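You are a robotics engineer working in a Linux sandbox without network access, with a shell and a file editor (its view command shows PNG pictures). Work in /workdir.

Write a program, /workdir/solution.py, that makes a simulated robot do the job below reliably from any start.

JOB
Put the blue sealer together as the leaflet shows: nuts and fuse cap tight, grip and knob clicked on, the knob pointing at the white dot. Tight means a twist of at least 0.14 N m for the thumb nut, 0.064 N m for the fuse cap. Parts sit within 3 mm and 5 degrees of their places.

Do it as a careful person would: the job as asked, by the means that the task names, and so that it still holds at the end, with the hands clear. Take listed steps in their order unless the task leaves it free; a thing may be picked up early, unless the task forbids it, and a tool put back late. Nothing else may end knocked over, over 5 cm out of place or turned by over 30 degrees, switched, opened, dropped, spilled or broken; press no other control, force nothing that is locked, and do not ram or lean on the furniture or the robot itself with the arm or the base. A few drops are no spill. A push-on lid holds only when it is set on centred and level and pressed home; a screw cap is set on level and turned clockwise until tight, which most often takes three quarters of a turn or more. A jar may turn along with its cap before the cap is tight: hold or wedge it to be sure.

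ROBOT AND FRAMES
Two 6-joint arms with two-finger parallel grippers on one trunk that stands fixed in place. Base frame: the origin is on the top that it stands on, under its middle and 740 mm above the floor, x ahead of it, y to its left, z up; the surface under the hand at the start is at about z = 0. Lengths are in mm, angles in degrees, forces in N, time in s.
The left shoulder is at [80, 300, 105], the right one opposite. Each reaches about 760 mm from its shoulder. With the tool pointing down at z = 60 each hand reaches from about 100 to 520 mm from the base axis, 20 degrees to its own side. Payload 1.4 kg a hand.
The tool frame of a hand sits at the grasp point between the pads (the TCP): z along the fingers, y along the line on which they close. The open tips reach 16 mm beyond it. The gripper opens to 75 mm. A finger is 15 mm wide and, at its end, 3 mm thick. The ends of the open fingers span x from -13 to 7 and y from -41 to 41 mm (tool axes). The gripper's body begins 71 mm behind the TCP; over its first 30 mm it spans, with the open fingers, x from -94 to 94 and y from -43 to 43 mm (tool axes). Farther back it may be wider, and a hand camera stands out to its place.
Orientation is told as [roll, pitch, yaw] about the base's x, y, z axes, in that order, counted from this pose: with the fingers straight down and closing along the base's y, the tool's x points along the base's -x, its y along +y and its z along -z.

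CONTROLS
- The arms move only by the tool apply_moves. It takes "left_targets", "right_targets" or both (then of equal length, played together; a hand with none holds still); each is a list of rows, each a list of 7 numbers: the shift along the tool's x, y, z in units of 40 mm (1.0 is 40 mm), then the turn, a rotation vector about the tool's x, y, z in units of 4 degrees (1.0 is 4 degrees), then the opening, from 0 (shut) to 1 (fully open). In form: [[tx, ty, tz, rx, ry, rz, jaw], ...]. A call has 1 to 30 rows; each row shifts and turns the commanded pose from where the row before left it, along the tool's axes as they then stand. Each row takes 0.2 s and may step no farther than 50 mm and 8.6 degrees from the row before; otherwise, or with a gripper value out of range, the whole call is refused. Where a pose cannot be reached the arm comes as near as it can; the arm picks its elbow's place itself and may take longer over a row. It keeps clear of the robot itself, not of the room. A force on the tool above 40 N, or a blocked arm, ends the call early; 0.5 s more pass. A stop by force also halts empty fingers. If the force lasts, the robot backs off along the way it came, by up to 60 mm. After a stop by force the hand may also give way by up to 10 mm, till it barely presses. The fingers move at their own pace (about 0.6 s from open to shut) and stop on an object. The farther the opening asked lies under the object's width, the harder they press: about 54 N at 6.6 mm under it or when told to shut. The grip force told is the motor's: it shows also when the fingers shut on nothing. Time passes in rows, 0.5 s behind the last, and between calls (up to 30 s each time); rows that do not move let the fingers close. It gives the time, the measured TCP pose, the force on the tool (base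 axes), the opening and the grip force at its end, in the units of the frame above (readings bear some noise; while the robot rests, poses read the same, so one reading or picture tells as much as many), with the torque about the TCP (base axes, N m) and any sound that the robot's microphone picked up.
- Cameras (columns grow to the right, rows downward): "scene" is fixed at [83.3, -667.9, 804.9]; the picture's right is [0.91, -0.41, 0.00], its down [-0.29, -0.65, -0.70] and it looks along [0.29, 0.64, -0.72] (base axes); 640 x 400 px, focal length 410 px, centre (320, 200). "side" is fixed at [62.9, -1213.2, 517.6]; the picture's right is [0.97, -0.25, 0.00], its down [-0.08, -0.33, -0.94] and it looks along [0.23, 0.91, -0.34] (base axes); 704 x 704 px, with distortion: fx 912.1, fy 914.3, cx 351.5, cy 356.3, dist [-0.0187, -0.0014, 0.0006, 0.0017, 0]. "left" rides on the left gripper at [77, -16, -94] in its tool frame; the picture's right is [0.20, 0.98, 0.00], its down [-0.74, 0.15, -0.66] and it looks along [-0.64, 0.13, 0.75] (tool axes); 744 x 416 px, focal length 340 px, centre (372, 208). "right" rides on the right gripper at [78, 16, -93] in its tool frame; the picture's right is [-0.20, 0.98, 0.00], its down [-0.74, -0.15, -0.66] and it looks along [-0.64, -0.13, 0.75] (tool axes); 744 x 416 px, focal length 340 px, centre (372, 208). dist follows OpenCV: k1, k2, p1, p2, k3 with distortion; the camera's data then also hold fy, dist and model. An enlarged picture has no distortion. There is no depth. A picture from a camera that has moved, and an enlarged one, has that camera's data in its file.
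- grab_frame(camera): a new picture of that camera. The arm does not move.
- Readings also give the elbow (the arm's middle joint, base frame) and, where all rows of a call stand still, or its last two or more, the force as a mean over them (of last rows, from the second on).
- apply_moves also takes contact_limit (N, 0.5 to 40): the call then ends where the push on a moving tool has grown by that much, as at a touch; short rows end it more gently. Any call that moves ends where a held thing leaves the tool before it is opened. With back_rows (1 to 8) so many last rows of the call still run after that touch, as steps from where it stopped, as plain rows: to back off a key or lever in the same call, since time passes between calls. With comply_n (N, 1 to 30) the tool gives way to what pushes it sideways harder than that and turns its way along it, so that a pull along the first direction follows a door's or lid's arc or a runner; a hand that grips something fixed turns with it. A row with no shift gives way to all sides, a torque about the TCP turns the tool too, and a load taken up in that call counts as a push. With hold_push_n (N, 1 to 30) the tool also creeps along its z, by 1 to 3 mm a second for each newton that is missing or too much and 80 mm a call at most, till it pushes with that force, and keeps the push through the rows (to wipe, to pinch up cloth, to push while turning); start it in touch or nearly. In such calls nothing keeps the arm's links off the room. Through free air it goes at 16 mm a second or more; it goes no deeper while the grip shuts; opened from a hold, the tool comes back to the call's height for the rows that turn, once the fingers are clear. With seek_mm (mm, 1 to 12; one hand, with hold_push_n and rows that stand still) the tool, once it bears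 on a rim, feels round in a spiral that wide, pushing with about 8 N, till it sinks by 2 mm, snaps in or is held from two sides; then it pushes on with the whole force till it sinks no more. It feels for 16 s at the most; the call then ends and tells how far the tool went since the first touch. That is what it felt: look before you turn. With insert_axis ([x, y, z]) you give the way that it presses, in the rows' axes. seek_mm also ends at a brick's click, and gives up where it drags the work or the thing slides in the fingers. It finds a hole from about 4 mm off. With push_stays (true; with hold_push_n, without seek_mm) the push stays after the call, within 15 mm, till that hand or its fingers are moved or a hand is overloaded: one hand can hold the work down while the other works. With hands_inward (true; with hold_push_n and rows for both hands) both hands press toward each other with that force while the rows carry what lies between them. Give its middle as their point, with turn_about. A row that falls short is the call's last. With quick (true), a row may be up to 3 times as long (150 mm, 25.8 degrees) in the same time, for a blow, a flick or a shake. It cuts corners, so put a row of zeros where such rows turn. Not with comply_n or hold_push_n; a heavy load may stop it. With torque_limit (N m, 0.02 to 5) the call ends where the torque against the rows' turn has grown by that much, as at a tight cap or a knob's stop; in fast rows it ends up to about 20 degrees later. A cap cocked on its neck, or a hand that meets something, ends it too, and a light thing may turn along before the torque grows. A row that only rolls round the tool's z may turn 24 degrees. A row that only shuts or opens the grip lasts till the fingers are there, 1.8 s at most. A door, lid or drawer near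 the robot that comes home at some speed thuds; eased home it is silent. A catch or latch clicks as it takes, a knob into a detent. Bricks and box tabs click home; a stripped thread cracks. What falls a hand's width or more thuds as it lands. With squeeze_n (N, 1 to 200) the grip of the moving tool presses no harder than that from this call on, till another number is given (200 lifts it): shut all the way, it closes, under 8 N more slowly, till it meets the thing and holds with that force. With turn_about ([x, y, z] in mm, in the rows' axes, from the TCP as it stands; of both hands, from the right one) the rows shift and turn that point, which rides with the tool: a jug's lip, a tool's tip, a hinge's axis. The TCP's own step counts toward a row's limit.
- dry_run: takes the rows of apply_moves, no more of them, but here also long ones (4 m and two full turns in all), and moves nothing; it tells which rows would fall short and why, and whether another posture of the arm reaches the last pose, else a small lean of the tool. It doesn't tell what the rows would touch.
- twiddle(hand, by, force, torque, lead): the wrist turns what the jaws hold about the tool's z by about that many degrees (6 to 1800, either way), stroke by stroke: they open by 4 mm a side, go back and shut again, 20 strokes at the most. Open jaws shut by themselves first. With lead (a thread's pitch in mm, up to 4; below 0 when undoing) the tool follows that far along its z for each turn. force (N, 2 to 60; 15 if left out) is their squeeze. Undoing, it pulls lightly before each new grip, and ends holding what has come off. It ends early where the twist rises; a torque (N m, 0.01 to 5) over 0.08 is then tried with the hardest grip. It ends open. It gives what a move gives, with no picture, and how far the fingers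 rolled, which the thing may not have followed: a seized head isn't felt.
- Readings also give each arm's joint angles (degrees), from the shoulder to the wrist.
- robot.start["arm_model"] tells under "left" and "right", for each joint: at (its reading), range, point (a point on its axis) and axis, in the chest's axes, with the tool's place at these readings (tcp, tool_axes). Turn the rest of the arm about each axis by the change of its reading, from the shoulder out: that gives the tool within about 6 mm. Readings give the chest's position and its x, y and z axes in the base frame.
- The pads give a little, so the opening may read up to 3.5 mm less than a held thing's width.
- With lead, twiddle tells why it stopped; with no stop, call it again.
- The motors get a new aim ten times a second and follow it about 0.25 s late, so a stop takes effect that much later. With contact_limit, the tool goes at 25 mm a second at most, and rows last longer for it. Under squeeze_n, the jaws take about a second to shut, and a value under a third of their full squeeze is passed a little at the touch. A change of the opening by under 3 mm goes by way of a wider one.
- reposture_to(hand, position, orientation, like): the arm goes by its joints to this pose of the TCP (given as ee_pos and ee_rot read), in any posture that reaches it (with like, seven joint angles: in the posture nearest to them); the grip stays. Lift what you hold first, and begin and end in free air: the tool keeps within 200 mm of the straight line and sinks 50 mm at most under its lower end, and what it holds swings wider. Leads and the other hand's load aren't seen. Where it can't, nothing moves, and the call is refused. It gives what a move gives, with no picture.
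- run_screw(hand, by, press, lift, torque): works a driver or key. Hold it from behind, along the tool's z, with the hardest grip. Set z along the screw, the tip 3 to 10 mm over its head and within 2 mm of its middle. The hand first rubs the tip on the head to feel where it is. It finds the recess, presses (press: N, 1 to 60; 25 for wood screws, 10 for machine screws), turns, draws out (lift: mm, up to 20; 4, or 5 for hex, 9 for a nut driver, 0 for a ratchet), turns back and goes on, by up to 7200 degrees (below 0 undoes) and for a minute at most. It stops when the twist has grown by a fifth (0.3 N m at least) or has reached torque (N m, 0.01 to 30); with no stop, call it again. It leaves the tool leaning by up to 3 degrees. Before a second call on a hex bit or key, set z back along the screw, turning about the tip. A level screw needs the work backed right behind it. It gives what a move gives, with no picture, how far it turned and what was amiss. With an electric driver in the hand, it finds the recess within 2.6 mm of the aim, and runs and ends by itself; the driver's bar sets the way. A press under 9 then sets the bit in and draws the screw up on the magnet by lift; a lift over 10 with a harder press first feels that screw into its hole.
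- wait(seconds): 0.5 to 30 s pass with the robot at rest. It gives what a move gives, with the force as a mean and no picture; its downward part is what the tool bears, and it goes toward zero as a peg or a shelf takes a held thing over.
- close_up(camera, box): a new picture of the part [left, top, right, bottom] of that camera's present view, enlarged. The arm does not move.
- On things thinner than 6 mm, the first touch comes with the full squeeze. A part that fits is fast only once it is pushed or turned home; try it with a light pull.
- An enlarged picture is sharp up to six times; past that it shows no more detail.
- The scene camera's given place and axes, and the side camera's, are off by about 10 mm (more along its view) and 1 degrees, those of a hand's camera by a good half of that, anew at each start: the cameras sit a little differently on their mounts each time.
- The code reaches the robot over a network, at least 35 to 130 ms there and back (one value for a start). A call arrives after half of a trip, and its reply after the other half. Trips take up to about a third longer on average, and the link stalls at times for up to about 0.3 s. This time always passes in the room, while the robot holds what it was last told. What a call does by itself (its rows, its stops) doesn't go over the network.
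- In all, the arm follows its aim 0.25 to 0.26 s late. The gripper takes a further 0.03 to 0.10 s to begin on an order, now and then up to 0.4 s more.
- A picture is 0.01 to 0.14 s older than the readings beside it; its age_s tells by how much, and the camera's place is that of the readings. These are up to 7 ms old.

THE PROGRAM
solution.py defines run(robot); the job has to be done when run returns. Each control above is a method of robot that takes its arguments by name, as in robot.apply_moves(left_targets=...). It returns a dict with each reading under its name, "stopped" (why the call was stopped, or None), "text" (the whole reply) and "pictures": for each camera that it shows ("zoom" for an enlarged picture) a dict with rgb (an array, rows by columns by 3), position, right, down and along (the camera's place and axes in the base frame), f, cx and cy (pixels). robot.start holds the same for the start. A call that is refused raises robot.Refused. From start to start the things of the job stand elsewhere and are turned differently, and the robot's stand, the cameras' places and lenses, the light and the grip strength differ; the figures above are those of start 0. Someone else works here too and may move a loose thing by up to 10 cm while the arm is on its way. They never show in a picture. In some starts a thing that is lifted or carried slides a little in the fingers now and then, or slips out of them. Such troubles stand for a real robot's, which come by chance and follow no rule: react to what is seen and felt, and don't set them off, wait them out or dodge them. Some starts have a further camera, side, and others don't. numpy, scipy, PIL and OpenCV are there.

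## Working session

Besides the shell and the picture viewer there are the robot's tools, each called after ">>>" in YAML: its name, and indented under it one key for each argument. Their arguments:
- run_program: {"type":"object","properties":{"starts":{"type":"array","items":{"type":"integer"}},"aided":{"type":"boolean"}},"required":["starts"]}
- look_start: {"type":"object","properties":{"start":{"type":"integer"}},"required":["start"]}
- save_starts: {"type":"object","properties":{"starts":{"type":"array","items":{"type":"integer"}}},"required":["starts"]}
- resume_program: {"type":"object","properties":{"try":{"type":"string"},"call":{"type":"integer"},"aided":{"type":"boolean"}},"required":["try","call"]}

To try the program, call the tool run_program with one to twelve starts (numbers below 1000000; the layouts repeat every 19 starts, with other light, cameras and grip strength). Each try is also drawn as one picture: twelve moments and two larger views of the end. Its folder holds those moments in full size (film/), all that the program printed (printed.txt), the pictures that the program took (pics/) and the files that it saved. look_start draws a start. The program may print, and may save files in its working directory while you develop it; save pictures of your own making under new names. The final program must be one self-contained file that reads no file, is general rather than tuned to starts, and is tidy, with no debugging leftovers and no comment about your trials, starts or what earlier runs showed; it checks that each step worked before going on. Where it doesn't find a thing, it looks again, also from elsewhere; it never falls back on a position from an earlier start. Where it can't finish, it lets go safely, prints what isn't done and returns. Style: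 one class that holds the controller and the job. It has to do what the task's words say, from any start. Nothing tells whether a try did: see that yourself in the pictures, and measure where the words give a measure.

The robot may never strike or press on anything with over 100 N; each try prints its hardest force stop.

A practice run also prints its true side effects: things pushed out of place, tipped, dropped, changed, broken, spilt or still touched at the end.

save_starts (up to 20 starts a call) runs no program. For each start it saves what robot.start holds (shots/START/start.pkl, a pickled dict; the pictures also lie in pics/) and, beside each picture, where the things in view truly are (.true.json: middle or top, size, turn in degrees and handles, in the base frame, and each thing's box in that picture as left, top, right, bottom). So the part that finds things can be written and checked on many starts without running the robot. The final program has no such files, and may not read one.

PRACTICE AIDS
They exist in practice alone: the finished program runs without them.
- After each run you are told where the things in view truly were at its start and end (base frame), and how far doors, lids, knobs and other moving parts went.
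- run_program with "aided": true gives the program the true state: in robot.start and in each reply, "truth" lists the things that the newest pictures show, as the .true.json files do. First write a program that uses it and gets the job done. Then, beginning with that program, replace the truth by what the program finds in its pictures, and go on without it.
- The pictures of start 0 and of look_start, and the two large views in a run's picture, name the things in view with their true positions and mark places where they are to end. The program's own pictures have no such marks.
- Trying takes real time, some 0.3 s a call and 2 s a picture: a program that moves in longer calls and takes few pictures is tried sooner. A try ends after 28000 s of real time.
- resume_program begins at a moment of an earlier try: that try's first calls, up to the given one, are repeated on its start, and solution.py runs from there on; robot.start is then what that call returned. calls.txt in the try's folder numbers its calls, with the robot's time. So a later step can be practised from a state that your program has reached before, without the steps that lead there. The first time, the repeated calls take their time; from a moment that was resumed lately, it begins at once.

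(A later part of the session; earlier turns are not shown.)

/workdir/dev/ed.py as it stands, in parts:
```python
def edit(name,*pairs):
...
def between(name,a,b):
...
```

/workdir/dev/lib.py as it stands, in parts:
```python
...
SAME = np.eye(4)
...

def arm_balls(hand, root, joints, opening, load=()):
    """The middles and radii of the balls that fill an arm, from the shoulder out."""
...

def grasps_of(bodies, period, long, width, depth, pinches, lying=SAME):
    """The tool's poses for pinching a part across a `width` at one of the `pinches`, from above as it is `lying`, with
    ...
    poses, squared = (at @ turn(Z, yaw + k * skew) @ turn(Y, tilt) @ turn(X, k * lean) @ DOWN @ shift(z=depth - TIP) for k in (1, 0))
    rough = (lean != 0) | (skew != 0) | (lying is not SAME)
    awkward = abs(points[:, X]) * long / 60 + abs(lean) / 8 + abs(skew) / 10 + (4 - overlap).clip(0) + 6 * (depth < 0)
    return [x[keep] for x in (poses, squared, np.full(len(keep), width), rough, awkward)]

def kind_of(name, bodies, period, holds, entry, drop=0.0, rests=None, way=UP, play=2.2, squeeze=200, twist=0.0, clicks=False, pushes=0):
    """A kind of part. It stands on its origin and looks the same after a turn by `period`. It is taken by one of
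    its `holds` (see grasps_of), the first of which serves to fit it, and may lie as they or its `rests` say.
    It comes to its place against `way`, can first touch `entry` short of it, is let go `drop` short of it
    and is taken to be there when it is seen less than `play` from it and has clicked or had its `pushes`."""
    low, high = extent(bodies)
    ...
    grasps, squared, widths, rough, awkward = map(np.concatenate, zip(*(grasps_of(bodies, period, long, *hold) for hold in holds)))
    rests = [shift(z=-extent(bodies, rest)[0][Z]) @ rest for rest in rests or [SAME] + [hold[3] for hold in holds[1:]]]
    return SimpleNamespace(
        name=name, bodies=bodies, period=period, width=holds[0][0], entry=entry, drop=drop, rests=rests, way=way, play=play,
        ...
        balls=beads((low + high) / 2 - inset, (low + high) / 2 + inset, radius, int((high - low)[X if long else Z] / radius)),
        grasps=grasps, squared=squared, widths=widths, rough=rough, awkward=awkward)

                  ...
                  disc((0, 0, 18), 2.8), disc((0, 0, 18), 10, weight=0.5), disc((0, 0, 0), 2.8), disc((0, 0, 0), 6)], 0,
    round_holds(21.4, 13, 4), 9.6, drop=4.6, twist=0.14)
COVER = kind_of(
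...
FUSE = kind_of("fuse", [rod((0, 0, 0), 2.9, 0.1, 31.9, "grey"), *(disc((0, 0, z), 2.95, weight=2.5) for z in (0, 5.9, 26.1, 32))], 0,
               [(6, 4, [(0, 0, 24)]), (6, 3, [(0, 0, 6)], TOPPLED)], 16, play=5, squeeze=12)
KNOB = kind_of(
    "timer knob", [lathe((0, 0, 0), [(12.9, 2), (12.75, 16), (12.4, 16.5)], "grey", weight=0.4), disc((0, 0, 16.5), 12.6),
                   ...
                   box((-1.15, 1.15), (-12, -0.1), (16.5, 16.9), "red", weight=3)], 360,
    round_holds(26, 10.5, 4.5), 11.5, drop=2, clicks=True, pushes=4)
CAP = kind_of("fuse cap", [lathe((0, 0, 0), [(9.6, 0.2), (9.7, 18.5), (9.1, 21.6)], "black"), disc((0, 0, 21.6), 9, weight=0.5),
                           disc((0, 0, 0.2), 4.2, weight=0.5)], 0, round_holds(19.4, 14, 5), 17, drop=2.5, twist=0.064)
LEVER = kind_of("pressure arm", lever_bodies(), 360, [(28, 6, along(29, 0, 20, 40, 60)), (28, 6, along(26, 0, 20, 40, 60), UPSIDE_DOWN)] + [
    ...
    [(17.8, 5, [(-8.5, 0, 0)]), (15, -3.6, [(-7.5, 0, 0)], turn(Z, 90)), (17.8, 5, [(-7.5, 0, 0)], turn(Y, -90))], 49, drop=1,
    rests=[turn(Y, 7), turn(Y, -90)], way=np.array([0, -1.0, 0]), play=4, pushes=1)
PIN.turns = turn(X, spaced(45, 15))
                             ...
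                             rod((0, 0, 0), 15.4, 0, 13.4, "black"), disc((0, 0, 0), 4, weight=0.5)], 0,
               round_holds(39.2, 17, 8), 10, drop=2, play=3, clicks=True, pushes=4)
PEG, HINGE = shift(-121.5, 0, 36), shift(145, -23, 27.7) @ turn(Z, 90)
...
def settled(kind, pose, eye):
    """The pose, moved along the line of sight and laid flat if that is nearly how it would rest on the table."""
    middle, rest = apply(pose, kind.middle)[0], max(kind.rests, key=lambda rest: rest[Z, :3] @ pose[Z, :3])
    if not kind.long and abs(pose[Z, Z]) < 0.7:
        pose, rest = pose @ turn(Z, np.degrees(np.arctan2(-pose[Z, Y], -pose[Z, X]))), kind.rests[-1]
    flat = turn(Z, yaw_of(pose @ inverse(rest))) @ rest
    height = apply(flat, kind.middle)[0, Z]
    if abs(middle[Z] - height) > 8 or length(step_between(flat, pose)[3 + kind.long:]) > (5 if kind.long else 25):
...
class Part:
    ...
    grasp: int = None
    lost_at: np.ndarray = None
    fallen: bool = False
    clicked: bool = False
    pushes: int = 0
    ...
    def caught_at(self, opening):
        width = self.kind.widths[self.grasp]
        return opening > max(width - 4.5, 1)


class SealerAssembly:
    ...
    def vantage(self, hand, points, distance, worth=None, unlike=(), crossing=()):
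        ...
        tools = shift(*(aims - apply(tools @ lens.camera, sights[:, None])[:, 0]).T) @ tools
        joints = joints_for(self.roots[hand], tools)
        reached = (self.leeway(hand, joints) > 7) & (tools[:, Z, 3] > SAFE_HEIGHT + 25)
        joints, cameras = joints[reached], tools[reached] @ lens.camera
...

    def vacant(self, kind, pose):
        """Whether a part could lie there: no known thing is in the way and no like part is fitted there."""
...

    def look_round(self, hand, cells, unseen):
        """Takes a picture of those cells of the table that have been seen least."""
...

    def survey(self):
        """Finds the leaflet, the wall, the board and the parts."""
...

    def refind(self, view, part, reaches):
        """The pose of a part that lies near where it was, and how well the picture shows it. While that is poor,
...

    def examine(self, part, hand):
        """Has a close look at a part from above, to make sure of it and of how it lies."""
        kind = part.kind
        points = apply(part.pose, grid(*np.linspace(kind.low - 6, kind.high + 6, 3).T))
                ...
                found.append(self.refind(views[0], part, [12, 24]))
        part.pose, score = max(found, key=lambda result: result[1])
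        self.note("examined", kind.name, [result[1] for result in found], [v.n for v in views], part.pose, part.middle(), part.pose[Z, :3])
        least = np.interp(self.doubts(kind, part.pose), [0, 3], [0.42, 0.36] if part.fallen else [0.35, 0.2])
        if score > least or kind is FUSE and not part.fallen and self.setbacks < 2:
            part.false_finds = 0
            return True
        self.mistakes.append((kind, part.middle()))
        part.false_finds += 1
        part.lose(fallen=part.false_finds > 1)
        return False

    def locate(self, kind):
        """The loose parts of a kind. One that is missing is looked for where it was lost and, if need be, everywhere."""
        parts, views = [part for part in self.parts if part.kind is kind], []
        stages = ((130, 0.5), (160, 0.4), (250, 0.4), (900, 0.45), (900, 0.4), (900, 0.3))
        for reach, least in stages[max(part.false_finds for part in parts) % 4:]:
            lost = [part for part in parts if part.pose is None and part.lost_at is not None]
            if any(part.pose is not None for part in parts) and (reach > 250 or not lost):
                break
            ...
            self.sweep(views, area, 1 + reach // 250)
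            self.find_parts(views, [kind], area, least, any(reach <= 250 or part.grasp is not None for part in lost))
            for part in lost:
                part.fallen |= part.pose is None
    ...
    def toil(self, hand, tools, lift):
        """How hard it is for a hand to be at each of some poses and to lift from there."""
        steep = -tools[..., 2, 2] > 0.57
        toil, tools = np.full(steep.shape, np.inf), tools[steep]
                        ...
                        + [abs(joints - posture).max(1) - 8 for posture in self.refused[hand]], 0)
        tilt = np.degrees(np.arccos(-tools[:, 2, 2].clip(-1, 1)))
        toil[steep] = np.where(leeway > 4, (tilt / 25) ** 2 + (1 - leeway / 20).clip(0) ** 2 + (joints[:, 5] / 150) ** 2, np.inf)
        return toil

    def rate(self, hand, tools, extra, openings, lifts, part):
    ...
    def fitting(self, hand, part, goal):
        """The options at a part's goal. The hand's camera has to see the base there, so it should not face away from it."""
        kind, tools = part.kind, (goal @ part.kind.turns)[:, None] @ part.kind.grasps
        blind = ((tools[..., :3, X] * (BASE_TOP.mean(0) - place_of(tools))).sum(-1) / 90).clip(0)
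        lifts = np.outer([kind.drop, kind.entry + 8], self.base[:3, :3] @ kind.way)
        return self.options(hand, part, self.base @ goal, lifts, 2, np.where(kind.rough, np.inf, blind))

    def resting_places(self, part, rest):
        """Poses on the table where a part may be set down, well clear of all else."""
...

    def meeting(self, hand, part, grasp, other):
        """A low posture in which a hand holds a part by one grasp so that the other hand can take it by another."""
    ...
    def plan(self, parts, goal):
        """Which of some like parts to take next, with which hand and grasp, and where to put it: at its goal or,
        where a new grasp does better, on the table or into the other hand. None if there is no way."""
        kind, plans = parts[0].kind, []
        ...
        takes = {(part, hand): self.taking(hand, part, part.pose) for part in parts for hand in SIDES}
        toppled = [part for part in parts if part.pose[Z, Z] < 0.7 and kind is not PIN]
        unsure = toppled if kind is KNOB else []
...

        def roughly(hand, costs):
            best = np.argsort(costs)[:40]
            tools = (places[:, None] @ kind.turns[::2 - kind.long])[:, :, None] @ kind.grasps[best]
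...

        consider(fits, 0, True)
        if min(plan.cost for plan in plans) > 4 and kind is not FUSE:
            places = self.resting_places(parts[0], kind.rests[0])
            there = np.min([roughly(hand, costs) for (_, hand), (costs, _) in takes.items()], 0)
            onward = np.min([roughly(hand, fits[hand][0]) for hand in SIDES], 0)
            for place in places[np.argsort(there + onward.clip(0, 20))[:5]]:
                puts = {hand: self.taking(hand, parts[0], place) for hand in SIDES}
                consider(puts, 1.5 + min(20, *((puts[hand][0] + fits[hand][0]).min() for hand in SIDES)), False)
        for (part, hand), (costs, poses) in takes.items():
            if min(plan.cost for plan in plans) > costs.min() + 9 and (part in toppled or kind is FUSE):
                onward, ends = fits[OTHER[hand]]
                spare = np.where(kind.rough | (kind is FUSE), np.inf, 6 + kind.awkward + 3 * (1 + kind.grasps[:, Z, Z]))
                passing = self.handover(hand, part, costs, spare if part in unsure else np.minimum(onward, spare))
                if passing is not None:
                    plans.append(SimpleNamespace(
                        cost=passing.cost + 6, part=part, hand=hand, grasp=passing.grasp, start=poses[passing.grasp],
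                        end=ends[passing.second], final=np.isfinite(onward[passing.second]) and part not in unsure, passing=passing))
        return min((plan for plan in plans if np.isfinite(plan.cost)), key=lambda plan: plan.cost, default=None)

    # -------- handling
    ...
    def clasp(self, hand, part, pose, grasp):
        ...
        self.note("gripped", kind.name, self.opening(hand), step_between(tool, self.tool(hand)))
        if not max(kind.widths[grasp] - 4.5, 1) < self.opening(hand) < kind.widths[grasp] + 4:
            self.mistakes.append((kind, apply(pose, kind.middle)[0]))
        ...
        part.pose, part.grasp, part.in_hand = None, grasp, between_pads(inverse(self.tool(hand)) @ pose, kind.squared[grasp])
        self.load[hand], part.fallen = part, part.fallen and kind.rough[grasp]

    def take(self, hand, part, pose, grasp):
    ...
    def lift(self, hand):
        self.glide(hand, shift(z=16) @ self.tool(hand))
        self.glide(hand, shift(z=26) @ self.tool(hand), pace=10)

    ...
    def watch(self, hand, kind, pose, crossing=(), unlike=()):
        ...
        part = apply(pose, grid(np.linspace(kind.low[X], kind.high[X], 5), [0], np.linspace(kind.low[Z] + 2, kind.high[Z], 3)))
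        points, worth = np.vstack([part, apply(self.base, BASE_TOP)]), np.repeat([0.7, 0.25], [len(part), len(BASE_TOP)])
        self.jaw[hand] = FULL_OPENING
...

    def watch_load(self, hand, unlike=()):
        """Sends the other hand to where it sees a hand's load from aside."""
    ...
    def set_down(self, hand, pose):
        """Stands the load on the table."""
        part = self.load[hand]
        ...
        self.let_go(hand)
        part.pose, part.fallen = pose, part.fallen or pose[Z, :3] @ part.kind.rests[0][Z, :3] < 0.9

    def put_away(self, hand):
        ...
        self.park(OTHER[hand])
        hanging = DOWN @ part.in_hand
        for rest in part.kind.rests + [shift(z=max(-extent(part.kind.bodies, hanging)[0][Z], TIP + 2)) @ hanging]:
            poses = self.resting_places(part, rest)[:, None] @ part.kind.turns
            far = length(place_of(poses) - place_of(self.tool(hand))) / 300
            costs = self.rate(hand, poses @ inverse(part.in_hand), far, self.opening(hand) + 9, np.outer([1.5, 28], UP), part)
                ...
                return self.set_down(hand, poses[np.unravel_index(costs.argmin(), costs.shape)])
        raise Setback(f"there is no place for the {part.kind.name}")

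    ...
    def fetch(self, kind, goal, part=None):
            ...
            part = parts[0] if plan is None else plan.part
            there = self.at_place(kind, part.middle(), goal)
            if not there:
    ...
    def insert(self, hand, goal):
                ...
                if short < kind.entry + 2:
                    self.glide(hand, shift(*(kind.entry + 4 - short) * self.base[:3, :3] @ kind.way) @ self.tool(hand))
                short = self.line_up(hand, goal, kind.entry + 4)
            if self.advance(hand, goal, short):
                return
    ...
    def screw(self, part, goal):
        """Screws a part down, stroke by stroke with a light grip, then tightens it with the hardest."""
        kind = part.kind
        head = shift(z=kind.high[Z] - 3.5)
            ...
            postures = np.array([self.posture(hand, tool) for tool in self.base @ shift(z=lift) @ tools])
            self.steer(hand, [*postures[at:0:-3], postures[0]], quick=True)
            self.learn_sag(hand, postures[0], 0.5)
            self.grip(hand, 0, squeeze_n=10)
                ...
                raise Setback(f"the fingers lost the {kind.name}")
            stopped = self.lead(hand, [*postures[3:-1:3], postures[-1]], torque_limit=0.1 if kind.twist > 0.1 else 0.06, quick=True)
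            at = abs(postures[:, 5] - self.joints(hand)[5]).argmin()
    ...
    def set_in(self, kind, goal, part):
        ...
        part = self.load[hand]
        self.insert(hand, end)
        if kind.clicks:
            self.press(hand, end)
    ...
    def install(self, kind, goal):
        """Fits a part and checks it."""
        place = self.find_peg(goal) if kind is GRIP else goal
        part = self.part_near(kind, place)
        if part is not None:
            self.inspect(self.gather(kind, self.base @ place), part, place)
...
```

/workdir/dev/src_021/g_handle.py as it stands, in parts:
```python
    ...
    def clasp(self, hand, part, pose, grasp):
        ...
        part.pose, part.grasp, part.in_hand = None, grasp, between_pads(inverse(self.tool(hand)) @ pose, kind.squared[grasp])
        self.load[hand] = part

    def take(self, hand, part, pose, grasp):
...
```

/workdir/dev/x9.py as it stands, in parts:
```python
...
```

```bash
cd /workdir/dev; cat > e25.py <<'E'
from ed import *
# ---- models
edit('c_models.py',
('''def grasps_of(''','''def grounded(bodies, pose):
    """The pose, raised so that the model touches the table."""
    return shift(z=-extent(bodies, pose)[0][Z]) @ pose


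def grasps_of('''),
('(lying is not SAME)\n','(lying is not SAME and lying is not TOPPLED)\n'),
('''def kind_of(name, bodies, period, holds, entry, drop=0.0, rests=None, way=UP, play=2.2, squeeze=200, twist=0.0, clicks=False, pushes=0):''',
 '''def kind_of(name, bodies, period, holds, entry, drop=0.0, rests=None, lean=0, way=UP, play=2.2, squeeze=200, twist=0.0, clicks=False, pushes=0):'''),
('''the first of which serves to fit it, and may lie as they or its `rests` say.
''','''the first of which serves to fit it, and may lie as they or its `rests` say.
    Let go on the table with a `lean`, it still falls into its first rest.
'''),
('''    rests = [shift(z=-extent(bodies, rest)[0][Z]) @ rest for rest in rests or [SAME] + [hold[3] for hold in holds[1:]]]
''','''    rests = [grounded(bodies, rest) for rest in rests or [SAME] + [hold[3] for hold in holds[1:]]]
    stopovers = [(rests[0], 0, 1.5), (rests[0], lean, 2.5)][:1 + bool(lean)] + [(TOPPLED, 0, 40), (TOPPLED, 15, 41), (UPSIDE_DOWN, 0, 80)] * (not long)
'''),
('''        grasps=grasps, squared''','''        stopovers=[(grounded(bodies, turn(Y, tilt) @ rest), grounded(bodies, rest), cost) for rest, tilt, cost in stopovers],
        grasps=grasps, squared'''),
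('''    round_holds(21.4, 13, 4), 9.6, drop=4.6, twist=0.14)''','''    round_holds(21.4, 13, 4), 9.6, drop=4.6, rests=[SAME, UPSIDE_DOWN, TOPPLED, turn(Y, 62.5)], lean=13, twist=0.14)'''),
('''[(0, 0, 6)], TOPPLED)], 16, play=5, squeeze=12)
''','''[(0, 0, 26)], TOPPLED)], 16, play=5, squeeze=12)
FUSE.turns, FUSE.stopovers = np.vstack([FUSE.turns, shift(z=32) @ UPSIDE_DOWN @ FUSE.turns]), FUSE.stopovers[1:2]
'''),
('11.5, drop=2, clicks=True','11.5, drop=2, lean=35, clicks=True'),
('17, drop=2.5, twist','17, drop=2.5, lean=22, twist'),
('rests=[turn(Y, 7), turn(Y, -90)], way','rests=[turn(Y, 7), turn(Y, -90)], lean=-40, way'),
('10, drop=2, play=3, clicks','10, drop=2, rests=[SAME, UPSIDE_DOWN, TOPPLED, turn(Y, 74)], lean=28, clicks'),
(between('c_models.py','    middle, rest = apply(pose, kind.middle)[0], max(kind.rests','    flat = turn(Z'),
'''    if not kind.long and abs(pose[Z, Z]) < 0.7:
        pose = pose @ turn(Z, np.degrees(np.arctan2(-pose[Z, Y], -pose[Z, X])))
    middle, rest = apply(pose, kind.middle)[0], max(kind.rests, key=lambda rest: rest[Z, :3] @ pose[Z, :3])
'''))
edit('a_geometry.py',
('''def arm_balls(''','''def strain(hand, tools):
    """What it costs to tilt a hand as some poses do; endless where that is too far or the hand would touch the table."""
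    balls = np.r_[HAND_BALLS * [1, SIDES[hand], 1, 1], FINGER_BALLS[[19, -1]]]
    lowest = (tools[..., Z, :3] @ balls[:, :3].T - balls[:, 3]).min(-1) + tools[..., Z, 3]
    tilt = np.degrees(np.arccos(-tools[..., Z, Z].clip(-1, 1)))
    return np.where((tilt < 55) & (lowest > 0), (tilt / 25) ** 2, np.inf)


def arm_balls('''))
edit('d_job.py',
('''    lost_at: np.ndarray = None
''','''    lost_at: np.ndarray = None
    score: float = 1.0
'''),
('''        width = self.kind.widths[self.grasp]
        return opening > max(width - 4.5, 1)
''','''        return opening > max(self.kind.widths[self.grasp] - 4.5, 1)


@dataclass(eq=False)
class Find:
    """What looks like a part in the pictures: how much so, what speaks against it, and whether a close look has checked it."""
    kind: SimpleNamespace
    pose: np.ndarray
    place: np.ndarray
    score: float
    doubt: float
    fallen: bool
    checked: bool

    def promise(self):
        return self.score - self.doubt + 0.2 * (not self.checked)

    def settles(self, other):
        return self.checked and self.kind is other.kind and self.fallen == other.fallen and length(self.place - other.place) < 10
'''))
# ---- finding
edit('e_find.py',
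(between('e_find.py','    def vacant(self','    def look_round'),
'''    def fitted_at(self, kind, pose):
        """Whether a like part has been fitted at about this place."""
        middle = apply(inverse(self.base) @ pose, kind.middle)[0]
        return any(other is kind and length(middle - apply(goal, kind.middle)[0]) < 22 for other, goal in self.fitted())

    def vacant(self, kind, pose):
        """Whether a part could lie there. The element's middle, the fuse's foot and the cover's inside may be taken up."""
        probes = kind.balls[[0, -1] if kind is ELEMENT else [-1] if kind is FUSE else slice(None), :3] + 7 * UP * (kind is COVER)
        return self.gaps(apply(pose, probes), 0, floor=False).min() > (-2 if self.first_places else 2) and not self.fitted_at(kind, pose)

    def finds_of(self, views, kind, area, fallen=False, moved=False):
        """What looks like a part that may have `fallen` onto other things, and that may be known to have `moved`."""
        seen, levels = self.screened(views), [(0, area)]
        if self.board is not None and (fallen or kind in (PIN, ELEMENT, FUSE)):
            levels.append((14 if kind is ELEMENT else 8, np.transpose(extent(BOARD, self.board))[:2]))
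        if fallen:
            levels += [(level, np.transpose(extent(BASE, self.base))[:2] + [-margin, margin])
                       for level, margin in [(BASE_HEIGHT, 15), (BASE_HEIGHT + 14, 15)] + [(BASE_HEIGHT / 2, 70)] * kind.long]
        found = [result for rest in kind.rests[:None if fallen else 1] for level, where in levels
                 for result in self.spot(seen, kind.bodies, shift(z=level) @ rest, kind.period if abs(rest[Z, Z]) > 0.9 else 360, where)]

        def doubt(pose):
            next_door = np.interp(self.base[Y, 3] - pose[Y, 3], [415, 455], [0, 0.2])
            return 0.15 * min(self.doubts(kind, pose), 2) + next_door + (self.familiar(kind, pose) if moved else 0)

        return [Find(kind, pose, apply(pose, kind.middle)[0], score, doubt(pose), fallen, score > 0.85)
                for pose, score in found if score > 0.3 and self.vacant(kind, pose)]

    def allot(self, finds, parts, least):
        """Gives some parts the most promising finds and tells which. The cap comes late, for the pin's head looks like it."""
        pairs = []
        for part in parts:
            part.pose, part.score = None, 0.0
        for find in sorted(finds, key=lambda find: 0.25 * (find.kind is CAP) - find.promise()):
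            part = next((part for part in parts if part.kind is find.kind and part.pose is None), None)
            if part is not None and find.score > 0.3 and find.promise() > least and self.vacant(find.kind, find.pose):
                part.pose, part.score, part.fallen = find.pose, find.score, find.fallen
                pairs.append((part, find))
        return pairs

    def sift(self, finds, parts, least):
        """Gives some parts the best finds, after a close look at those that leave a doubt."""
        for _ in range(3 * len(parts)):
            fresh = [find for find in finds if find.checked or not any(other.settles(find) for other in finds)]
            doubtful = [(part, find) for part, find in self.allot(fresh, parts, least) if not find.checked]
            if not doubtful:
                break
            part, find = min(doubtful, key=lambda pair: pair[1].place[Y])
            first, find.score, find.checked = find.score, 0.0, True
            with suppress(Setback):
                find.pose, score = self.look_closely(part, self.nearest(find.place))
                find.score = score + max(first - score, 0) / 3
            self.note("checked", find.kind.name, first, find.score, find.doubt, find.place, apply(find.pose, find.kind.middle)[0])
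        for _, find in self.allot([find for find in finds if find.checked], parts, least):
            self.note(find.kind.name, find.place, find.score, find.pose[Z, :3])

'''),
(between('e_find.py','    def survey(self','    def refind'),
'''    def find_room(self, views):
        """Finds the leaflet, the wall and the board."""
        self.fixtures, self.limits[:, 1] = [], (-600, max(self.limits[1, 1], self.base[1, 3] + 300))
        for _ in range(4):
            leaflet, wall = self.find_leaflet(self.screened(views)), self.find_wall(self.screened(views))
            if leaflet is not None and wall is not None:
                break
            self.sweep(views, self.work_area() + [(0, 0), (300, 150)], 1)
        else:
            raise Setback("the leaflet or the wall was not found")
        self.fixtures.append((LEAFLET, leaflet))
        self.limits[1, :2] = leaflet[0, 3] + 200, wall
        for count in (4, 2, 2):
            self.sweep(views, self.work_area(), count)
            boards = self.spot(self.screened(views), BOARD, SAME, 360, self.work_area())
            if boards and boards[0][1] > 0.38:
                self.fixtures.append((BOARD, boards[0][0]))
                break

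    def survey(self):
        """Finds what stands in the room, and the parts. The fuse stands in a socket of the board."""
        views, finds, loose = self.survey_views, [], [part for part in self.parts if part.kind is not FUSE]
        self.allot([], loose, 0)
        self.find_room(views)
        self.limits[0, Z] = 40
        for count in (0, 2, 2):
            unsure = {part.kind.name: part.kind for part in loose if part.score < 0.6}
            if not unsure:
                break
            self.allot([], loose, 0)
            self.sweep(views, self.work_area(), count)
            for kind in unsure.values():
                finds += self.finds_of(views, kind, self.work_area())
            self.sift(finds, loose, 0.45)
            self.recalibrate(views)
        if self.board is not None:
            next(part for part in self.parts if part.kind is FUSE).pose = self.board @ shift(-60, -30, 8)
        self.limits[0, Z] = 0
        self.first_places = [(part.kind, part.middle()) for part in self.parts if part.pose is not None]

'''),
('''    def examine(self, part, hand):
        """Has a close look at a part from above, to make sure of it and of how it lies."""
''','''    def look_closely(self, part, hand):
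        """The pose of a part and how well a close look shows it; if it has fallen, it is also seen from aside."""
'''),
(between('e_find.py','        part.pose, score = max(found, key=lambda result: result[1])\n        self.note("examined"','            part.false_finds = 0'),
'''        part.pose, score = max(found, key=lambda result: result[1])
        self.note("examined", kind.name, [result[1] for result in found], [v.n for v in views], part.pose, part.middle(), part.pose[Z, :3])
        return part.pose, score

    def examine(self, part, hand):
        """Makes sure that a part is where it is thought to be, and of how it lies."""
        kind, (pose, score) = part.kind, self.look_closely(part, hand)
        in_socket = kind is FUSE and not part.fallen and self.setbacks < 2
        if in_socket or score > min(0.42 if part.fallen else 0.35, 0.7 * part.score) and not self.fitted_at(kind, pose):
'''),
('parts, views = [part for part in self.parts if part.kind is kind], []','parts, views, finds = [part for part in self.parts if part.kind is kind], [], []'),
('((130, 0.5), (160, 0.4), (250, 0.4), (900, 0.45), (900, 0.4), (900, 0.3))','((130, 0.6), (160, 0.52), (250, 0.45), (900, 0.42), (900, 0.33), (900, 0.1))'),
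('''            lost = [part for part in parts if part.pose is None and part.lost_at is not None]
            if any(part.pose is not None for part in parts) and''','''            missing = [part for part in parts if part.pose is None]
            lost = [part for part in missing if part.lost_at is not None]
            if len(missing) < len(parts) and'''),
('''            self.find_parts(views, [kind], area, least, any(reach <= 250 or part.grasp is not None for part in lost))
''','''            moved = any(reach <= 250 or part.grasp is not None for part in lost)
            finds += self.finds_of(views, kind, area, any(part.fallen for part in missing), moved)
            self.sift(finds, missing, least)
'''))
# ---- planning
edit('f_plan.py',
(between('f_plan.py','        steep = -tools[..., 2, 2] > 0.57','        joints = joints_for(self.roots[hand], tools)\n        leeway'),
'''        toil = strain(hand, tools)
        steep = np.isfinite(toil)
        tools = tools[steep]
'''),
(between('f_plan.py','        tilt = np.degrees(np.arccos(-tools[:, 2, 2]','        return toil\n'),
'''        toil[steep] += np.where(leeway > 4, (1 - leeway / 20).clip(0) ** 2 + (joints[:, 5] / 150) ** 2, np.inf)
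'''),
('''The hand's camera has to see the base there, so it should not face away from it."""''','''The hand's camera has to see the base there, so it should not face away from it.
        On the palm grip the pads should close across the pressure arm, for then they tell exactly where its end is."""'''),
('''.sum(-1) / 90).clip(0)
''','''.sum(-1) / 90).clip(0)
        blind = 3 * (1 + tools[..., X, X]) if kind is GRIP else blind
'''),
(between('f_plan.py','    def resting_places','    def meeting'),
'''    def free_spots(self, part, rest):
        """Places on the table, each with a turn, where a part may lie in a rest well clear of all else."""
        kind, middle = part.kind, 0.6 * self.base[1, 3]
        x, y, yaw = self.random.uniform((130, middle - 300, 0), (480, middle + 300, 360), (700, 3)).T
        spots = shift(x, y) @ turn(Z, yaw)
        gaps = self.gaps(apply(spots @ rest, kind.balls[:, :3]), kind.balls[:, 3], [part], floor=False).min(1)
        return spots[(gaps > 22) & (y > self.base[1, 3] - 330)][:200]

    def via_table(self, part, released, rest, before, after):
        """For the best few spots, the options of letting a part go there so that it comes to a rest, and the cost of
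        going on from there. `before` and `after` tell what each grasp costs each hand before and after."""
        kind, spots = part.kind, self.free_spots(part, rest)

        def roughly(pose, costs):
            tools, totals = (pose @ kind.turns)[:, None] @ kind.grasps, []
            for hand in SIDES:
                best = np.unravel_index(np.argsort(strain(hand, tools) + costs[hand], axis=None)[:200], tools.shape[:2])
                totals.append((self.toil(hand, spots[:, None] @ tools[best], 20 * UP) + costs[hand][best[1]]).min(1))
            return np.min(totals, 0)

        there = roughly(released, before)
        for spot in spots[np.argsort(there + roughly(rest, after).clip(0, 30))[:min(5, np.isfinite(there).sum())]]:
            puts = {hand: self.taking(hand, part, spot @ released) for hand in SIDES}
            takes = puts if np.allclose(released, rest) else {hand: self.taking(hand, part, spot @ rest) for hand in SIDES}
            yield puts, min(30, *((takes[hand][0] + after[hand]).min() for hand in SIDES))

'''),
('''where a new grasp does better, on the table or into the other hand. None if there is no way."""''',
 '''where a new grasp does better, on the table or into the other hand. A round part that has toppled is
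        stood up by tilting the hand, in stages if need be. None if there is no way."""'''),
('if part.pose[Z, Z] < 0.7 and kind is not PIN]','if part.pose[Z, :3] @ kind.rests[0][Z, :3] < 0.6]'),
(between('f_plan.py','        def roughly(hand, costs):\n            best = np.argsort(costs)[:40]','        return min((plan for plan in plans if np.isfinite'),
'''        consider(fits, 0, True)
        before = {hand: np.min([takes[part, hand][0] for part in parts], 0) for hand in SIDES}
        after = {hand: costs + (np.inf if unsure else 0) * 0 for hand, (costs, _) in fits.items()}
        for released, rest, cost in kind.stopovers[:None if toppled else 1]:
            if min(plan.cost for plan in plans) > cost + 2.5:
                for puts, onward in self.via_table(parts[0], released, rest, before, after):
                    consider(puts, cost + onward, False)
            tools = (released @ kind.turns)[:, None] @ kind.grasps
            after = {hand: np.minimum(after[hand], 15 + strain(hand, tools).min(0)) for hand in SIDES} if kind is not FUSE else after
        for (part, hand), (costs, poses) in takes.items():
            if kind.long and part in toppled and min(plan.cost for plan in plans) > costs.min() + 9:
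                onward, ends = fits[OTHER[hand]]
                spare = np.where(kind.rough, np.inf, 6 + kind.awkward + 3 * (1 + kind.grasps[:, Z, Z]))
                passing = None if kind is PIN else self.handover(hand, part, costs, np.minimum(onward, spare))
                if passing is not None:
                    plans.append(SimpleNamespace(
                        cost=passing.cost + 6, part=part, hand=hand, grasp=passing.grasp, start=poses[passing.grasp],
                        end=ends[passing.second], final=np.isfinite(onward[passing.second]), passing=passing))
'''),
('costs + (np.inf if unsure else 0) * 0 for','costs for'))
# ---- handling
edit('g_handle.py',
('if not max(kind.widths[grasp] - 4.5, 1) <','if not max(kind.widths[grasp] - 3, 1) <'),
('''        self.load[hand], part.fallen = part, part.fallen and kind.rough[grasp]
''','''        self.load[hand] = part
'''),
('''        self.glide(hand, shift(z=16) @ self.tool(hand))
        self.glide(hand, shift(z=26)''','''        """Lifts the load, unless it turns out to be something that is fast."""
        part, start = self.load[hand], self.tool(hand)
        self.glide(hand, shift(z=16) @ start)
        self.note("lifted", (self.tool(hand) - start)[Z, 3])
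        if (self.tool(hand) - start)[Z, 3] < 6:
            self.glide(hand, start)
            self.let_go(hand)
            self.mistakes += [(part.kind, part.middle())] * 2
            part.lose()
            raise Setback(f"what was taken for the {part.kind.name} is fast")
        self.glide(hand, shift(z=26)'''),
(between('g_handle.py','        points, worth = np.vstack([part, apply(self.base, BASE_TOP)])','    def watch_load'),
'''        points, self.jaw[hand] = np.vstack([part, apply(self.base, BASE_TOP)]), FULL_OPENING
        for share in (0.25, 0.8):
            worth = np.repeat([0.7, share], [len(part), len(BASE_TOP)])
            joints, quality = self.vantage(hand, points, (200, 400) if len(crossing) else (170, 260), worth, unlike, crossing)
            if np.count_nonzero(quality[len(part):]) > 4:
                break
        self.go(hand, joints)

'''),
('''        """Stands the load on the table."""''','''        """Lets the load go on the table."""'''),
('part.kind.rests[0][Z, :3] < 0.9\n','part.kind.rests[0][Z, :3] < 0.99\n'),
(between('g_handle.py','        hanging = DOWN @ part.in_hand','            far = length(place_of(poses)'),
'''        kind, hanging = part.kind, DOWN @ part.in_hand
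        hanging = shift(z=max(-extent(kind.bodies, hanging)[0][Z], TIP + 2)) @ hanging
        for rest in kind.rests[:1] + [released for released, *_ in kind.stopovers[1:]] + kind.rests[1:] + [hanging]:
            poses = (self.free_spots(part, rest) @ rest)[:, None] @ kind.turns
'''),
('there is no place for the {part.kind.name}','there is no place for the {kind.name}'),
('there = self.at_place(kind, part.middle(), goal)','there = part.clicked or self.at_place(kind, part.middle(), goal)'))
edit('h_fit.py',
('''                    self.glide(hand, shift(*(kind.entry + 4 - short) * self.base[:3, :3] @ kind.way) @ self.tool(hand))
''','''                    self.glide(hand, shift(*(kind.entry + 4 - short) * self.base[:3, :3] @ kind.way) @ self.tool(hand))
                    part.clicked = False
'''),
('''        """Screws a part down, stroke by stroke with a light grip, then tightens it with the hardest."""''',
 '''        """Screws a part down, stroke by stroke with a light grip, then tightens it with the hardest.
        The strokes are quick only where little but the wrist's roll moves, else the arm would shake."""'''),
('''            self.steer(hand, [*postures[at:0:-3], postures[0]], quick=True)
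            self.learn''','''            stride = 3 if abs(postures[3:] - postures[:-3])[:, :5].max() < 5 else 1
            self.steer(hand, [*postures[at:0:-stride], postures[0]], quick=stride > 1)
            self.learn'''),
('[*postures[3:-1:3], postures[-1]], torque_limit=0.1 if kind.twist > 0.1 else 0.06, quick=True)','[*postures[stride:-1:stride], postures[-1]], torque_limit=0.1 if kind.twist > 0.1 else 0.06, quick=stride > 1)'),
('''                self.steer(hand, [*postures[at:0:-3], postures[0]], quick=True)
''','''                self.steer(hand, [*postures[at:0:-stride], postures[0]], quick=stride > 1)
'''),
('''        self.insert(hand, end)
        if kind.clicks:''','''        if not (kind is GRIP and part.clicked):
            self.insert(hand, end)
        if kind.clicks:'''),
('''        place = self.find_peg(goal) if kind is GRIP else goal
        part = self.part_near(kind, place)
''','''        place = self.find_peg(goal) if kind is GRIP and not self.parts[0].clicked else goal
        part = self.part_near(kind, place)
'''))
E
cat ed.py; python e25.py && sh mk.sh drops.py x9.py && python -c "
from lib import *
print(FINGER_BALLS[[19,-1]]); print([(k.name,len(k.grasps),len(k.stopovers)) for k,_ in STEPS])"; cat p1.py
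```

```text
def edit(name,*pairs):
    p='/workdir/src/'+name;s=open(p).read()
    for a,b in pairs:
        assert s.count(a)==1,(name,a[:70],s.count(a))
        s=s.replace(a,b)
    open(p,'w').write(s)
def between(name,a,b):
    s=open('/workdir/src/'+name).read();i=s.index(a);return s[i:s.index(b,i+1)] if b else s[i:]
[[-32.   5. -24.   6.]
 [-88.   6. -62.  12.]]
[('insulating bar', 1215, 1), ('heating element', 1383, 1), ('thumb nut', 220, 5), ('thumb nut', 220, 5), ('strip cover', 4995, 1), ('clamp strip', 2835, 1), ('clamp strip', 2835, 1), ('thumb nut', 220, 5), ('thumb nut', 220, 5), ('fuse', 97, 1), ('timer knob', 2750, 5), ('fuse cap', 220, 5), ('pressure arm', 6480, 1), ('hinge pin', 810, 2), ('palm grip', 220, 5)]
from u import *
def ideal(i):
    D=start(i)
    class R: start=D
    s=SealerAssembly(R);s.base=true_base(i);T=truth(i);by=s.base[1,3]
    s.limits=np.array([(-200,-600,0),(700,by+385,800.)])
    s.fixtures=[(LEAFLET,shift(510,by-10)@LEANING)]
    s.joints=lambda h:PARKED
    for p in s.parts:
        ts=[t for t in T if t['name']==p.kind.name]
        if not ts: continue
        t=ts[0];T.remove(t);k=p.kind;p.pose=shift(*t['centre'][:2])@turn(Z,t['yaw']+(90 if k is PIN else 0))@(shift(-18) if k is PIN else SAME)@k.rests[0]
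        if k is PIN: p.pose=shift(z=t['centre'][2]-7)@p.pose
        if k is ELEMENT: s.fixtures.append((BOARD,levelled(p.pose,0)@shift(0,-35)@turn(Z,0)));p.pose=shift(z=14)@p.pose
    room=pickle.load(open("room.pkl","rb"))
    if i in room: l,w,b=room[i];s.fixtures=[(LEAFLET,l),(BOARD,b)];s.limits[1,1]=w
    b=s.board
    next(p for p in s.parts if p.kind is FUSE).pose=b@shift(-60,-30,8)
    return s
if __name__=='__main__':
  for i in map(int,sys.argv[1:]):
    s=ideal(i);out=[];t0=time.time()
    for kind,goal in STEPS:
        txt=kind.name.split()[-1]+':'
        for n in range(3):
            p=s.plan([p for p in s.parts if p.kind is kind],goal)
            if p is None: txt+='FAIL';break
            tool=p.start@kind.grasps[p.grasp]
            txt+=f"{p.hand[0]}{np.degrees(np.arccos(-tool[2,2].clip(-1,1))):.0f}/{p.cost:.0f}{'H' if p.passing else ''}{'r' if kind.rough[p.grasp] else ''} "
            if p.final: break
            p.part.pose=p.end
        if kind.twist:
            try:
                h,t=s.strokes(s.base@goal@shift(z=kind.high[2]-3.5),kind.width);txt+=f"S{len(t)}/{np.degrees(np.arccos(-t[:,2,2].clip(-1,1))).max():.0f}"
            except Setback: txt+='NOSTROKE'
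        s.parts.remove(p.part if p else [q for q in s.parts if q.kind is kind][0]);s.sealer=s.sealer+placed(kind.bodies,goal);out.append(txt.strip())
    print(i,round(time.time()-t0),' '.join(out))
```

```bash
cd /workdir/dev; export OMP_NUM_THREADS=1; cat > p2.py <<'E'
from p1 import *
def tl(p): return np.degrees(np.arccos(np.clip(p,-1,1)))
for i in map(int,sys.argv[1:]):
  for step in (2,7,9,10,11,13,14):
    kind,goal=STEPS[step];out=[];t0=time.time()
    for ri,rest in enumerate(kind.rests):
      if ri==0: continue
      for rep in range(2):
        s=ideal(i);s.random=np.random.default_rng(step*10+ri*3+rep);del s.parts[:step];s.set_done(list(range(step)))
        part=s.parts[0];s.parts=[p for p in s.parts if p is part or p.kind is not kind]
        while 1:
            part.pose=shift(*(place_of(s.base)[:2]+s.random.normal(size=2)*110-[60,0]))@turn(Z,s.random.uniform(0,360))@rest
            if s.gaps(apply(part.pose,kind.balls[:,:3]),kind.balls[:,3],[part],False).min()>3 and part.pose[0,3]>120: break
        txt=f"t{tl(rest[2,2]):.0f}:"
        for n in range(5):
            p=s.plan([part],goal)
            if p is None: txt+=f"FAIL(gap {s.gaps(apply(part.pose,kind.balls[:,:3]),kind.balls[:,3],[part],False).min():.0f})";break
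            txt+=f"{p.hand[0]}{tl(-(p.start@kind.grasps[p.grasp])[2,2]):.0f}>{tl(-(p.end@kind.grasps[p.grasp])[2,2]):.0f}{'F' if p.final else '@%.0f'%tl(p.end[2,2])}/{p.cost:.0f} "
            if p.final: break
            rel,rs,_=max(kind.stopovers,key=lambda so:abs(so[0][2,2]-p.end[2,2])*-1 if kind is not PIN else -abs(so[0][2,0]-p.end[2,0]))
            e=p.end if kind.long or abs(p.end[2,2])>.999 else p.end@turn(Z,np.degrees(np.arctan2(-p.end[Z,Y],-p.end[Z,X])))
            part.pose=levelled(e@inverse(rel),0)@rs
        out.append(txt.strip())
    print(i,kind.name.split()[-1],round(time.time()-t0),' | '.join(out),flush=True)
E
(python p2.py 3 > /tmp/o1 2>&1 &  python p2.py 8 > /tmp/o2 2>&1; wait); cat /tmp/o1 /tmp/o2
```

```text
3 nut 72 t180:l31>44@105/64 l10>5@105/57 r40>37@13/9 l10>10F/1 | t180:l40>35@105/64 l15>0@90/51 l40>37@13/9 l10>10F/1 | t90:l20>16@105/61 l10>5@105/58 l0>15@105/58 l10>5@105/57 l10>5@105/57 | t90:l30>47@13/9 l10>10F/1 | t63:l33>30F/4 | t63:l33>30F/4
3 nut 104 t180:l40>35@105/63 l10>5@105/57 l40>37@13/12 l10>10F/2 | t180:l40>35@105/63 l10>5@105/58 l10>5@105/58 l10>5@105/58 l10>5@105/58 | t90:l10>5@105/58 r48>32@13/13 l0>0F/1 | t90:l10>5@105/58 l10>5@105/57 l0>21@105/59 l51>28@13/13 l0>0F/1 | t63:l13>50F/5 | t63:l34>30F/5
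3 fuse 5 t90:l5>5@90/57 l40>50F/12 | t90:l0>0@90/55 l40>50F/12
3 knob 43 t180:l0>0@180/103 l40>35@105/63 l20>35@35/6 l0>0F/1 | t180:l0>0@180/103 l30>45@105/63 r30>25@35/6 l0>0F/1 | t90:l20>35@35/7 l0>0F/1 | t90:l30>25@35/7 l0>0F/1
3 cap 40 t180:l30>45@105/56 r30>38@22/8 l0>0F/1 | t180:l30>45@105/58 l30>38@22/8 l0>0F/1 | t90:l20>20@90/52 l30>38@22/8 l0>0F/1 | t90:l30>38@22/8 l0>0F/1
3 pin 8 t90:l30>27@33/23 l7>7@7/7 l13>20F/4 | t90:FAIL(gap 7)
3 grip 48 t180:l0>0@180/105 r40>35@105/56 l30>32@28/8 l10>10F/2 | t180:r40>35@105/56 l30>32@28/8 l10>10F/2 | t90:l30>32@28/8 l10>10F/2 | t90:l10>10@90/49 l30>33@28/8 l10>10F/2 | t74:l14>32@28/7 l10>10F/2 | t74:l44>30F/6
8 nut 57 t180:l30>45@105/63 r30>47@13/9 l10>10F/1 | t180:l0>0@180/105 l0>0@180/105 l30>45@105/63 r30>47@13/9 l10>10F/1 | t90:l30>47@13/9 l10>10F/1 | t90:l40>37@13/10 l10>10F/1 | t63:l33>30F/4 | t63:FAIL(gap 4)
8 nut 104 t180:l40>35@105/63 l0>15@105/58 r42>37@13/11 l0>0F/1 | t180:l40>35@105/64 l20>5@105/58 l10>5@105/58 l10>15@105/59 l18>5@105/58 | t90:l0>15@105/58 l30>47@13/9 l0>0F/1 | t90:l15>15@105/59 l41>38@13/13 l20>20F/2 | t63:l21>34@105/63 l10>5@105/57 l10>5@105/58 r52>28@13/12 l0>0F/1 | t63:FAIL(gap 5)
8 fuse 3 t90:l0>0@90/55 l40>50F/11 | t90:l40>50F/11
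8 knob 30 t180:l0>0@180/103 l40>35@105/62 l20>35@35/7 l0>0F/1 | t180:l0>0@180/103 r41>36@105/64 l30>25@35/6 l0>0F/1 | t90:l22>36@35/9 l0>0F/1 | t90:l30>25@35/6 l0>0F/1
8 cap 31 t180:FAIL(gap 10) | t180:l10>10@180/105 r40>35@105/55 l40>50F/8 | t90:l20>20@90/51 r30>38@22/8 l0>0F/1 | t90:l40>50F/9
8 pin 8 t90:l30>27@33/10 r13>25F/4 | t90:FAIL(gap 8)
8 grip 46 t180:l0>0@180/105 r40>35@105/56 l30>32@28/8 l10>10F/2 | t180:r40>35@105/56 l30>32@28/8 l10>10F/2 | t90:l30>32@28/8 l10>10F/2 | t90:l39>35@28/13 l20>20F/3 | t74:l24>24@28/6 l10>10F/2 | t74:l44>30F/6
```

```bash
cd /workdir/dev; export OMP_NUM_THREADS=1; python - <<'E'
from ed import *
edit('c_models.py',('[(TOPPLED, 0, 40), (TOPPLED, 15, 41), (UPSIDE_DOWN, 0, 80)]','[(rests[-1], 0, 40), (TOPPLED, 15, 80), (UPSIDE_DOWN, 0, 120)]'))
E
sh mk.sh drops.py x9.py; sed -i 's/for step in (2,7,9,10,11,13,14):/for step in eval(os.environ.get("ST","(2,7,9,10,11,13,14)")):/; s/^from p1 import \*/from p1 import *\nimport os/' p2.py; (ST='(7,14)' python p2.py 3 > /tmp/o1 2>&1 &  ST='(7,11)' python p2.py 8 > /tmp/o2 2>&1; wait); cat /tmp/o1 /tmp/o2; (python p1.py 0 1 2 3 4 5 6 7 8 > /tmp/o1 2>&1 & python p1.py 10 11 12 13 14 15 16 17 18 > /tmp/o2 2>&1; wait); cat /tmp/o1 /tmp/o2
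```

```text
3 nut 64 t180:l40>35@105/103 l10>18@63/46 l33>30F/4 | t180:l40>35@105/103 l10>18@63/47 l25>40F/5 | t90:l18>22@63/48 l33>30F/4 | t90:l10>18@63/47 l34>30F/5 | t63:l13>50F/5 | t63:l34>30F/5
3 grip 48 t180:l0>0@180/145 r40>35@105/95 l30>32@28/8 l10>10F/2 | t180:r40>35@105/95 l30>32@28/8 l10>10F/2 | t90:l30>32@28/8 l10>10F/2 | t90:l15>16@74/47 l44>30F/6 | t74:l14>32@28/7 l10>10F/2 | t74:l44>30F/6
8 nut 43 t180:l30>46@105/107 l18>18@63/47 l23>40F/5 | t180:l40>35@105/104 l18>18@63/48 l33>30F/6 | t90:l10>18@63/47 l25>40F/5 | t90:l18>18@63/47 l33>30F/4 | t63:l21>10@63/49 l33>30F/4 | t63:FAIL(gap 5)
8 cap 25 t180:FAIL(gap 10) | t180:l10>10@180/145 r40>35@105/94 l40>50F/8 | t90:l20>20@90/51 r30>38@22/8 l0>0F/1 | t90:l40>50F/9
0 42 bar:l0/2 element:l0/2 nut:r10/1 S31/10 nut:l20/2 S33/0 cover:l10/2 strip:r10/4 strip:r20/10 l0/3 nut:r10/2 S31/10 nut:r10/1 S33/0 fuse:l0/1 knob:r0/1 cap:r10/2 S33/0 arm:l0/6r l10/1 pin:l13/4 grip:r0/3 l0/1
1 27 bar:l0/2 element:l10/2 nut:l10/1 S27/10 nut:l10/1 S33/0 cover:l10/2 strip:l0/4 strip:r30/12r l0/3 nut:l10/1 S31/10 nut:l10/1 S33/0 fuse:l10/2 knob:r20/2 cap:l0/1 S33/0 arm:l10/1 pin:l27/6 grip:l20/3
2 38 bar:l30/7 element:l10/2 nut:r10/1 S29/10 nut:l0/1 S33/0 cover:l10/2 strip:r10/5 strip:r10/4 nut:r20/2 S31/5 nut:r10/2 S31/0 fuse:l0/1 knob:r0/1 cap:r20/3 S33/0 arm:l10/2 pin:l26/10r l13/4 grip:r0/3 l10/1
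3 23 bar:l0/2 element:l10/2 nut:l10/1 S33/0 nut:l10/1 S31/0 cover:l10/2 strip:l10/4 strip:l20/6 nut:l10/1 S31/0 nut:l10/2 S33/0 fuse:l10/2 knob:l0/1 cap:l0/1 S33/0 arm:l0/1 pin:l33/6 grip:l20/3
4 35 bar:l0/3 element:l10/2 nut:r10/1 S31/15 nut:l0/1 S33/0 cover:l10/2 strip:r20/6 strip:r10/4 nut:r20/3 S31/5 nut:l20/3 S31/0 fuse:l0/1 knob:r0/1 cap:l10/2 S33/0 arm:l10/2 pin:l17/12r l13/3 grip:r0/3 l10/1
5 24 bar:l10/4 element:l10/2 nut:l10/1 S31/10 nut:l10/1 S33/0 cover:l20/3 strip:l10/4 strip:r10/7 l0/3 nut:l0/1 S31/0 nut:l0/1 S33/0 fuse:l0/1 knob:l20/3 cap:l0/1 S33/0 arm:l10/2 pin:l15/8 l13/4 grip:l10/2
6 34 bar:l20/6 element:l10/3 nut:r10/1 S23/10 nut:l10/1 S29/10 cover:l10/2 strip:r10/6 strip:r20/10r l10/3 nut:l20/2 S18/15 nut:r10/2 S31/15 fuse:l10/1 knob:r0/1 cap:r20/2 S33/0 arm:l20/2 pin:l3/6 r13/4 grip:l20/4
7 42 bar:l10/4 element:l10/2 nut:r10/1 S31/15 nut:l20/2 S31/0 cover:l10/8r l10/2 strip:r10/6 strip:r10/5 nut:l30/4 S21/20 nut:r20/2 S31/5 fuse:l0/1 knob:r10/1 cap:r20/2 S33/0 arm:r0/4 l20/2 pin:l27/9 l13/4 grip:r0/3 l10/1
8 23 bar:l0/2 element:l0/2 nut:l10/1 S31/0 nut:l10/1 S33/0 cover:l14/8r l0/1 strip:l0/3 strip:r20/8 l0/3 nut:l10/1 S31/0 nut:l0/2 S33/0 fuse:l10/2 knob:l20/4 cap:l10/1 S33/0 arm:l0/1 pin:l13/4 grip:l0/2
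10 28 bar:l0/2 element:l0/2 nut:l10/1 S33/0 nut:l0/1 S33/0 cover:l20/4 strip:l10/3 strip:r10/6 l0/3 nut:l0/1 S33/0 nut:l0/1 S33/0 fuse:l0/1 knob:l10/1 cap:l0/1 S33/0 arm:l0/1 pin:l7/7 r13/4 grip:l30/5
11 18 bar:l0/2 element:l10/2 nut:l10/1 S33/0 nut:l10/1 S31/10 cover:l20/4 strip:l10/4 strip:r30/11 l0/3 nut:l0/1 S31/0 nut:l10/1 S33/0 fuse:l10/2 knob:l0/1 cap:l0/1 S33/0 arm:l0/1 pin:l3/7 l13/4 grip:l10/2
12 26 bar:l10/4 element:l10/2 nut:l10/1 S31/0 nut:l10/1 S33/0 cover:l0/1 strip:l0/4 strip:r0/6 l0/3 nut:l0/1 S31/0 nut:l0/1 S33/0 fuse:l0/1 knob:l0/1 cap:l0/1 S33/0 arm:l14/7r l0/1 pin:l13/4 grip:l20/3
13 36 bar:l0/2 element:l0/1 nut:l10/1 S31/10 nut:l0/1 S33/0 cover:l10/2 strip:l10/6 strip:r20/6 nut:l0/1 S33/0 nut:l10/1 S33/0 fuse:l0/1 knob:r20/2 cap:l20/2 S33/0 arm:l0/4 l0/1 pin:l13/5 grip:l0/2
14 38 bar:l0/2 element:l0/1 nut:r10/1 S29/10 nut:l10/1 S33/0 cover:l0/2 strip:r20/5 strip:r10/8 l0/3 nut:l20/2 S31/0 nut:r10/2 S33/0 fuse:l0/1 knob:r10/1 cap:r0/3 l0/1 S33/0 arm:l10/1 pin:l13/4 grip:r0/3 l0/1
15 25 bar:l0/2 element:l0/1 nut:l10/1 S31/10 nut:l10/1 S33/0 cover:l10/3 strip:l10/4 strip:r20/10r l0/3 nut:l0/1 S31/0 nut:l0/1 S33/0 fuse:l0/1 knob:l10/1 cap:l0/2 S33/0 arm:l10/2 pin:l36/8 grip:l0/2
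16 24 bar:l0/2 element:l10/2 nut:l10/1 S33/0 nut:l10/1 S31/10 cover:l10/2 strip:l0/3 strip:l0/4 nut:l0/1 S31/10 nut:l0/1 S33/0 fuse:l0/1 knob:l0/1 cap:l0/1 S33/0 arm:l10/6r l0/1 pin:FAIL grip:l10/2
17 33 bar:l10/6 element:l10/2 nut:l10/1 S27/10 nut:l0/1 S33/0 cover:l10/2 strip:r0/6 l0/3 strip:r10/6 l0/3 nut:l0/1 S31/0 nut:l30/3 S33/0 fuse:l0/1 knob:r20/2 cap:l20/2 S33/0 arm:l10/2 pin:l3/6 r13/4 grip:l10/2
18 32 bar:l0/3 element:l10/2 nut:r10/1 S31/15 nut:l10/1 S33/0 cover:l10/2 strip:r0/6 l10/4 strip:r10/4 nut:l10/1 S19/10 nut:r20/2 S31/5 fuse:l0/1 knob:r0/1 cap:r20/2 S33/0 arm:l20/2 pin:l3/6 r13/4 grip:r14/6r l10/1
```

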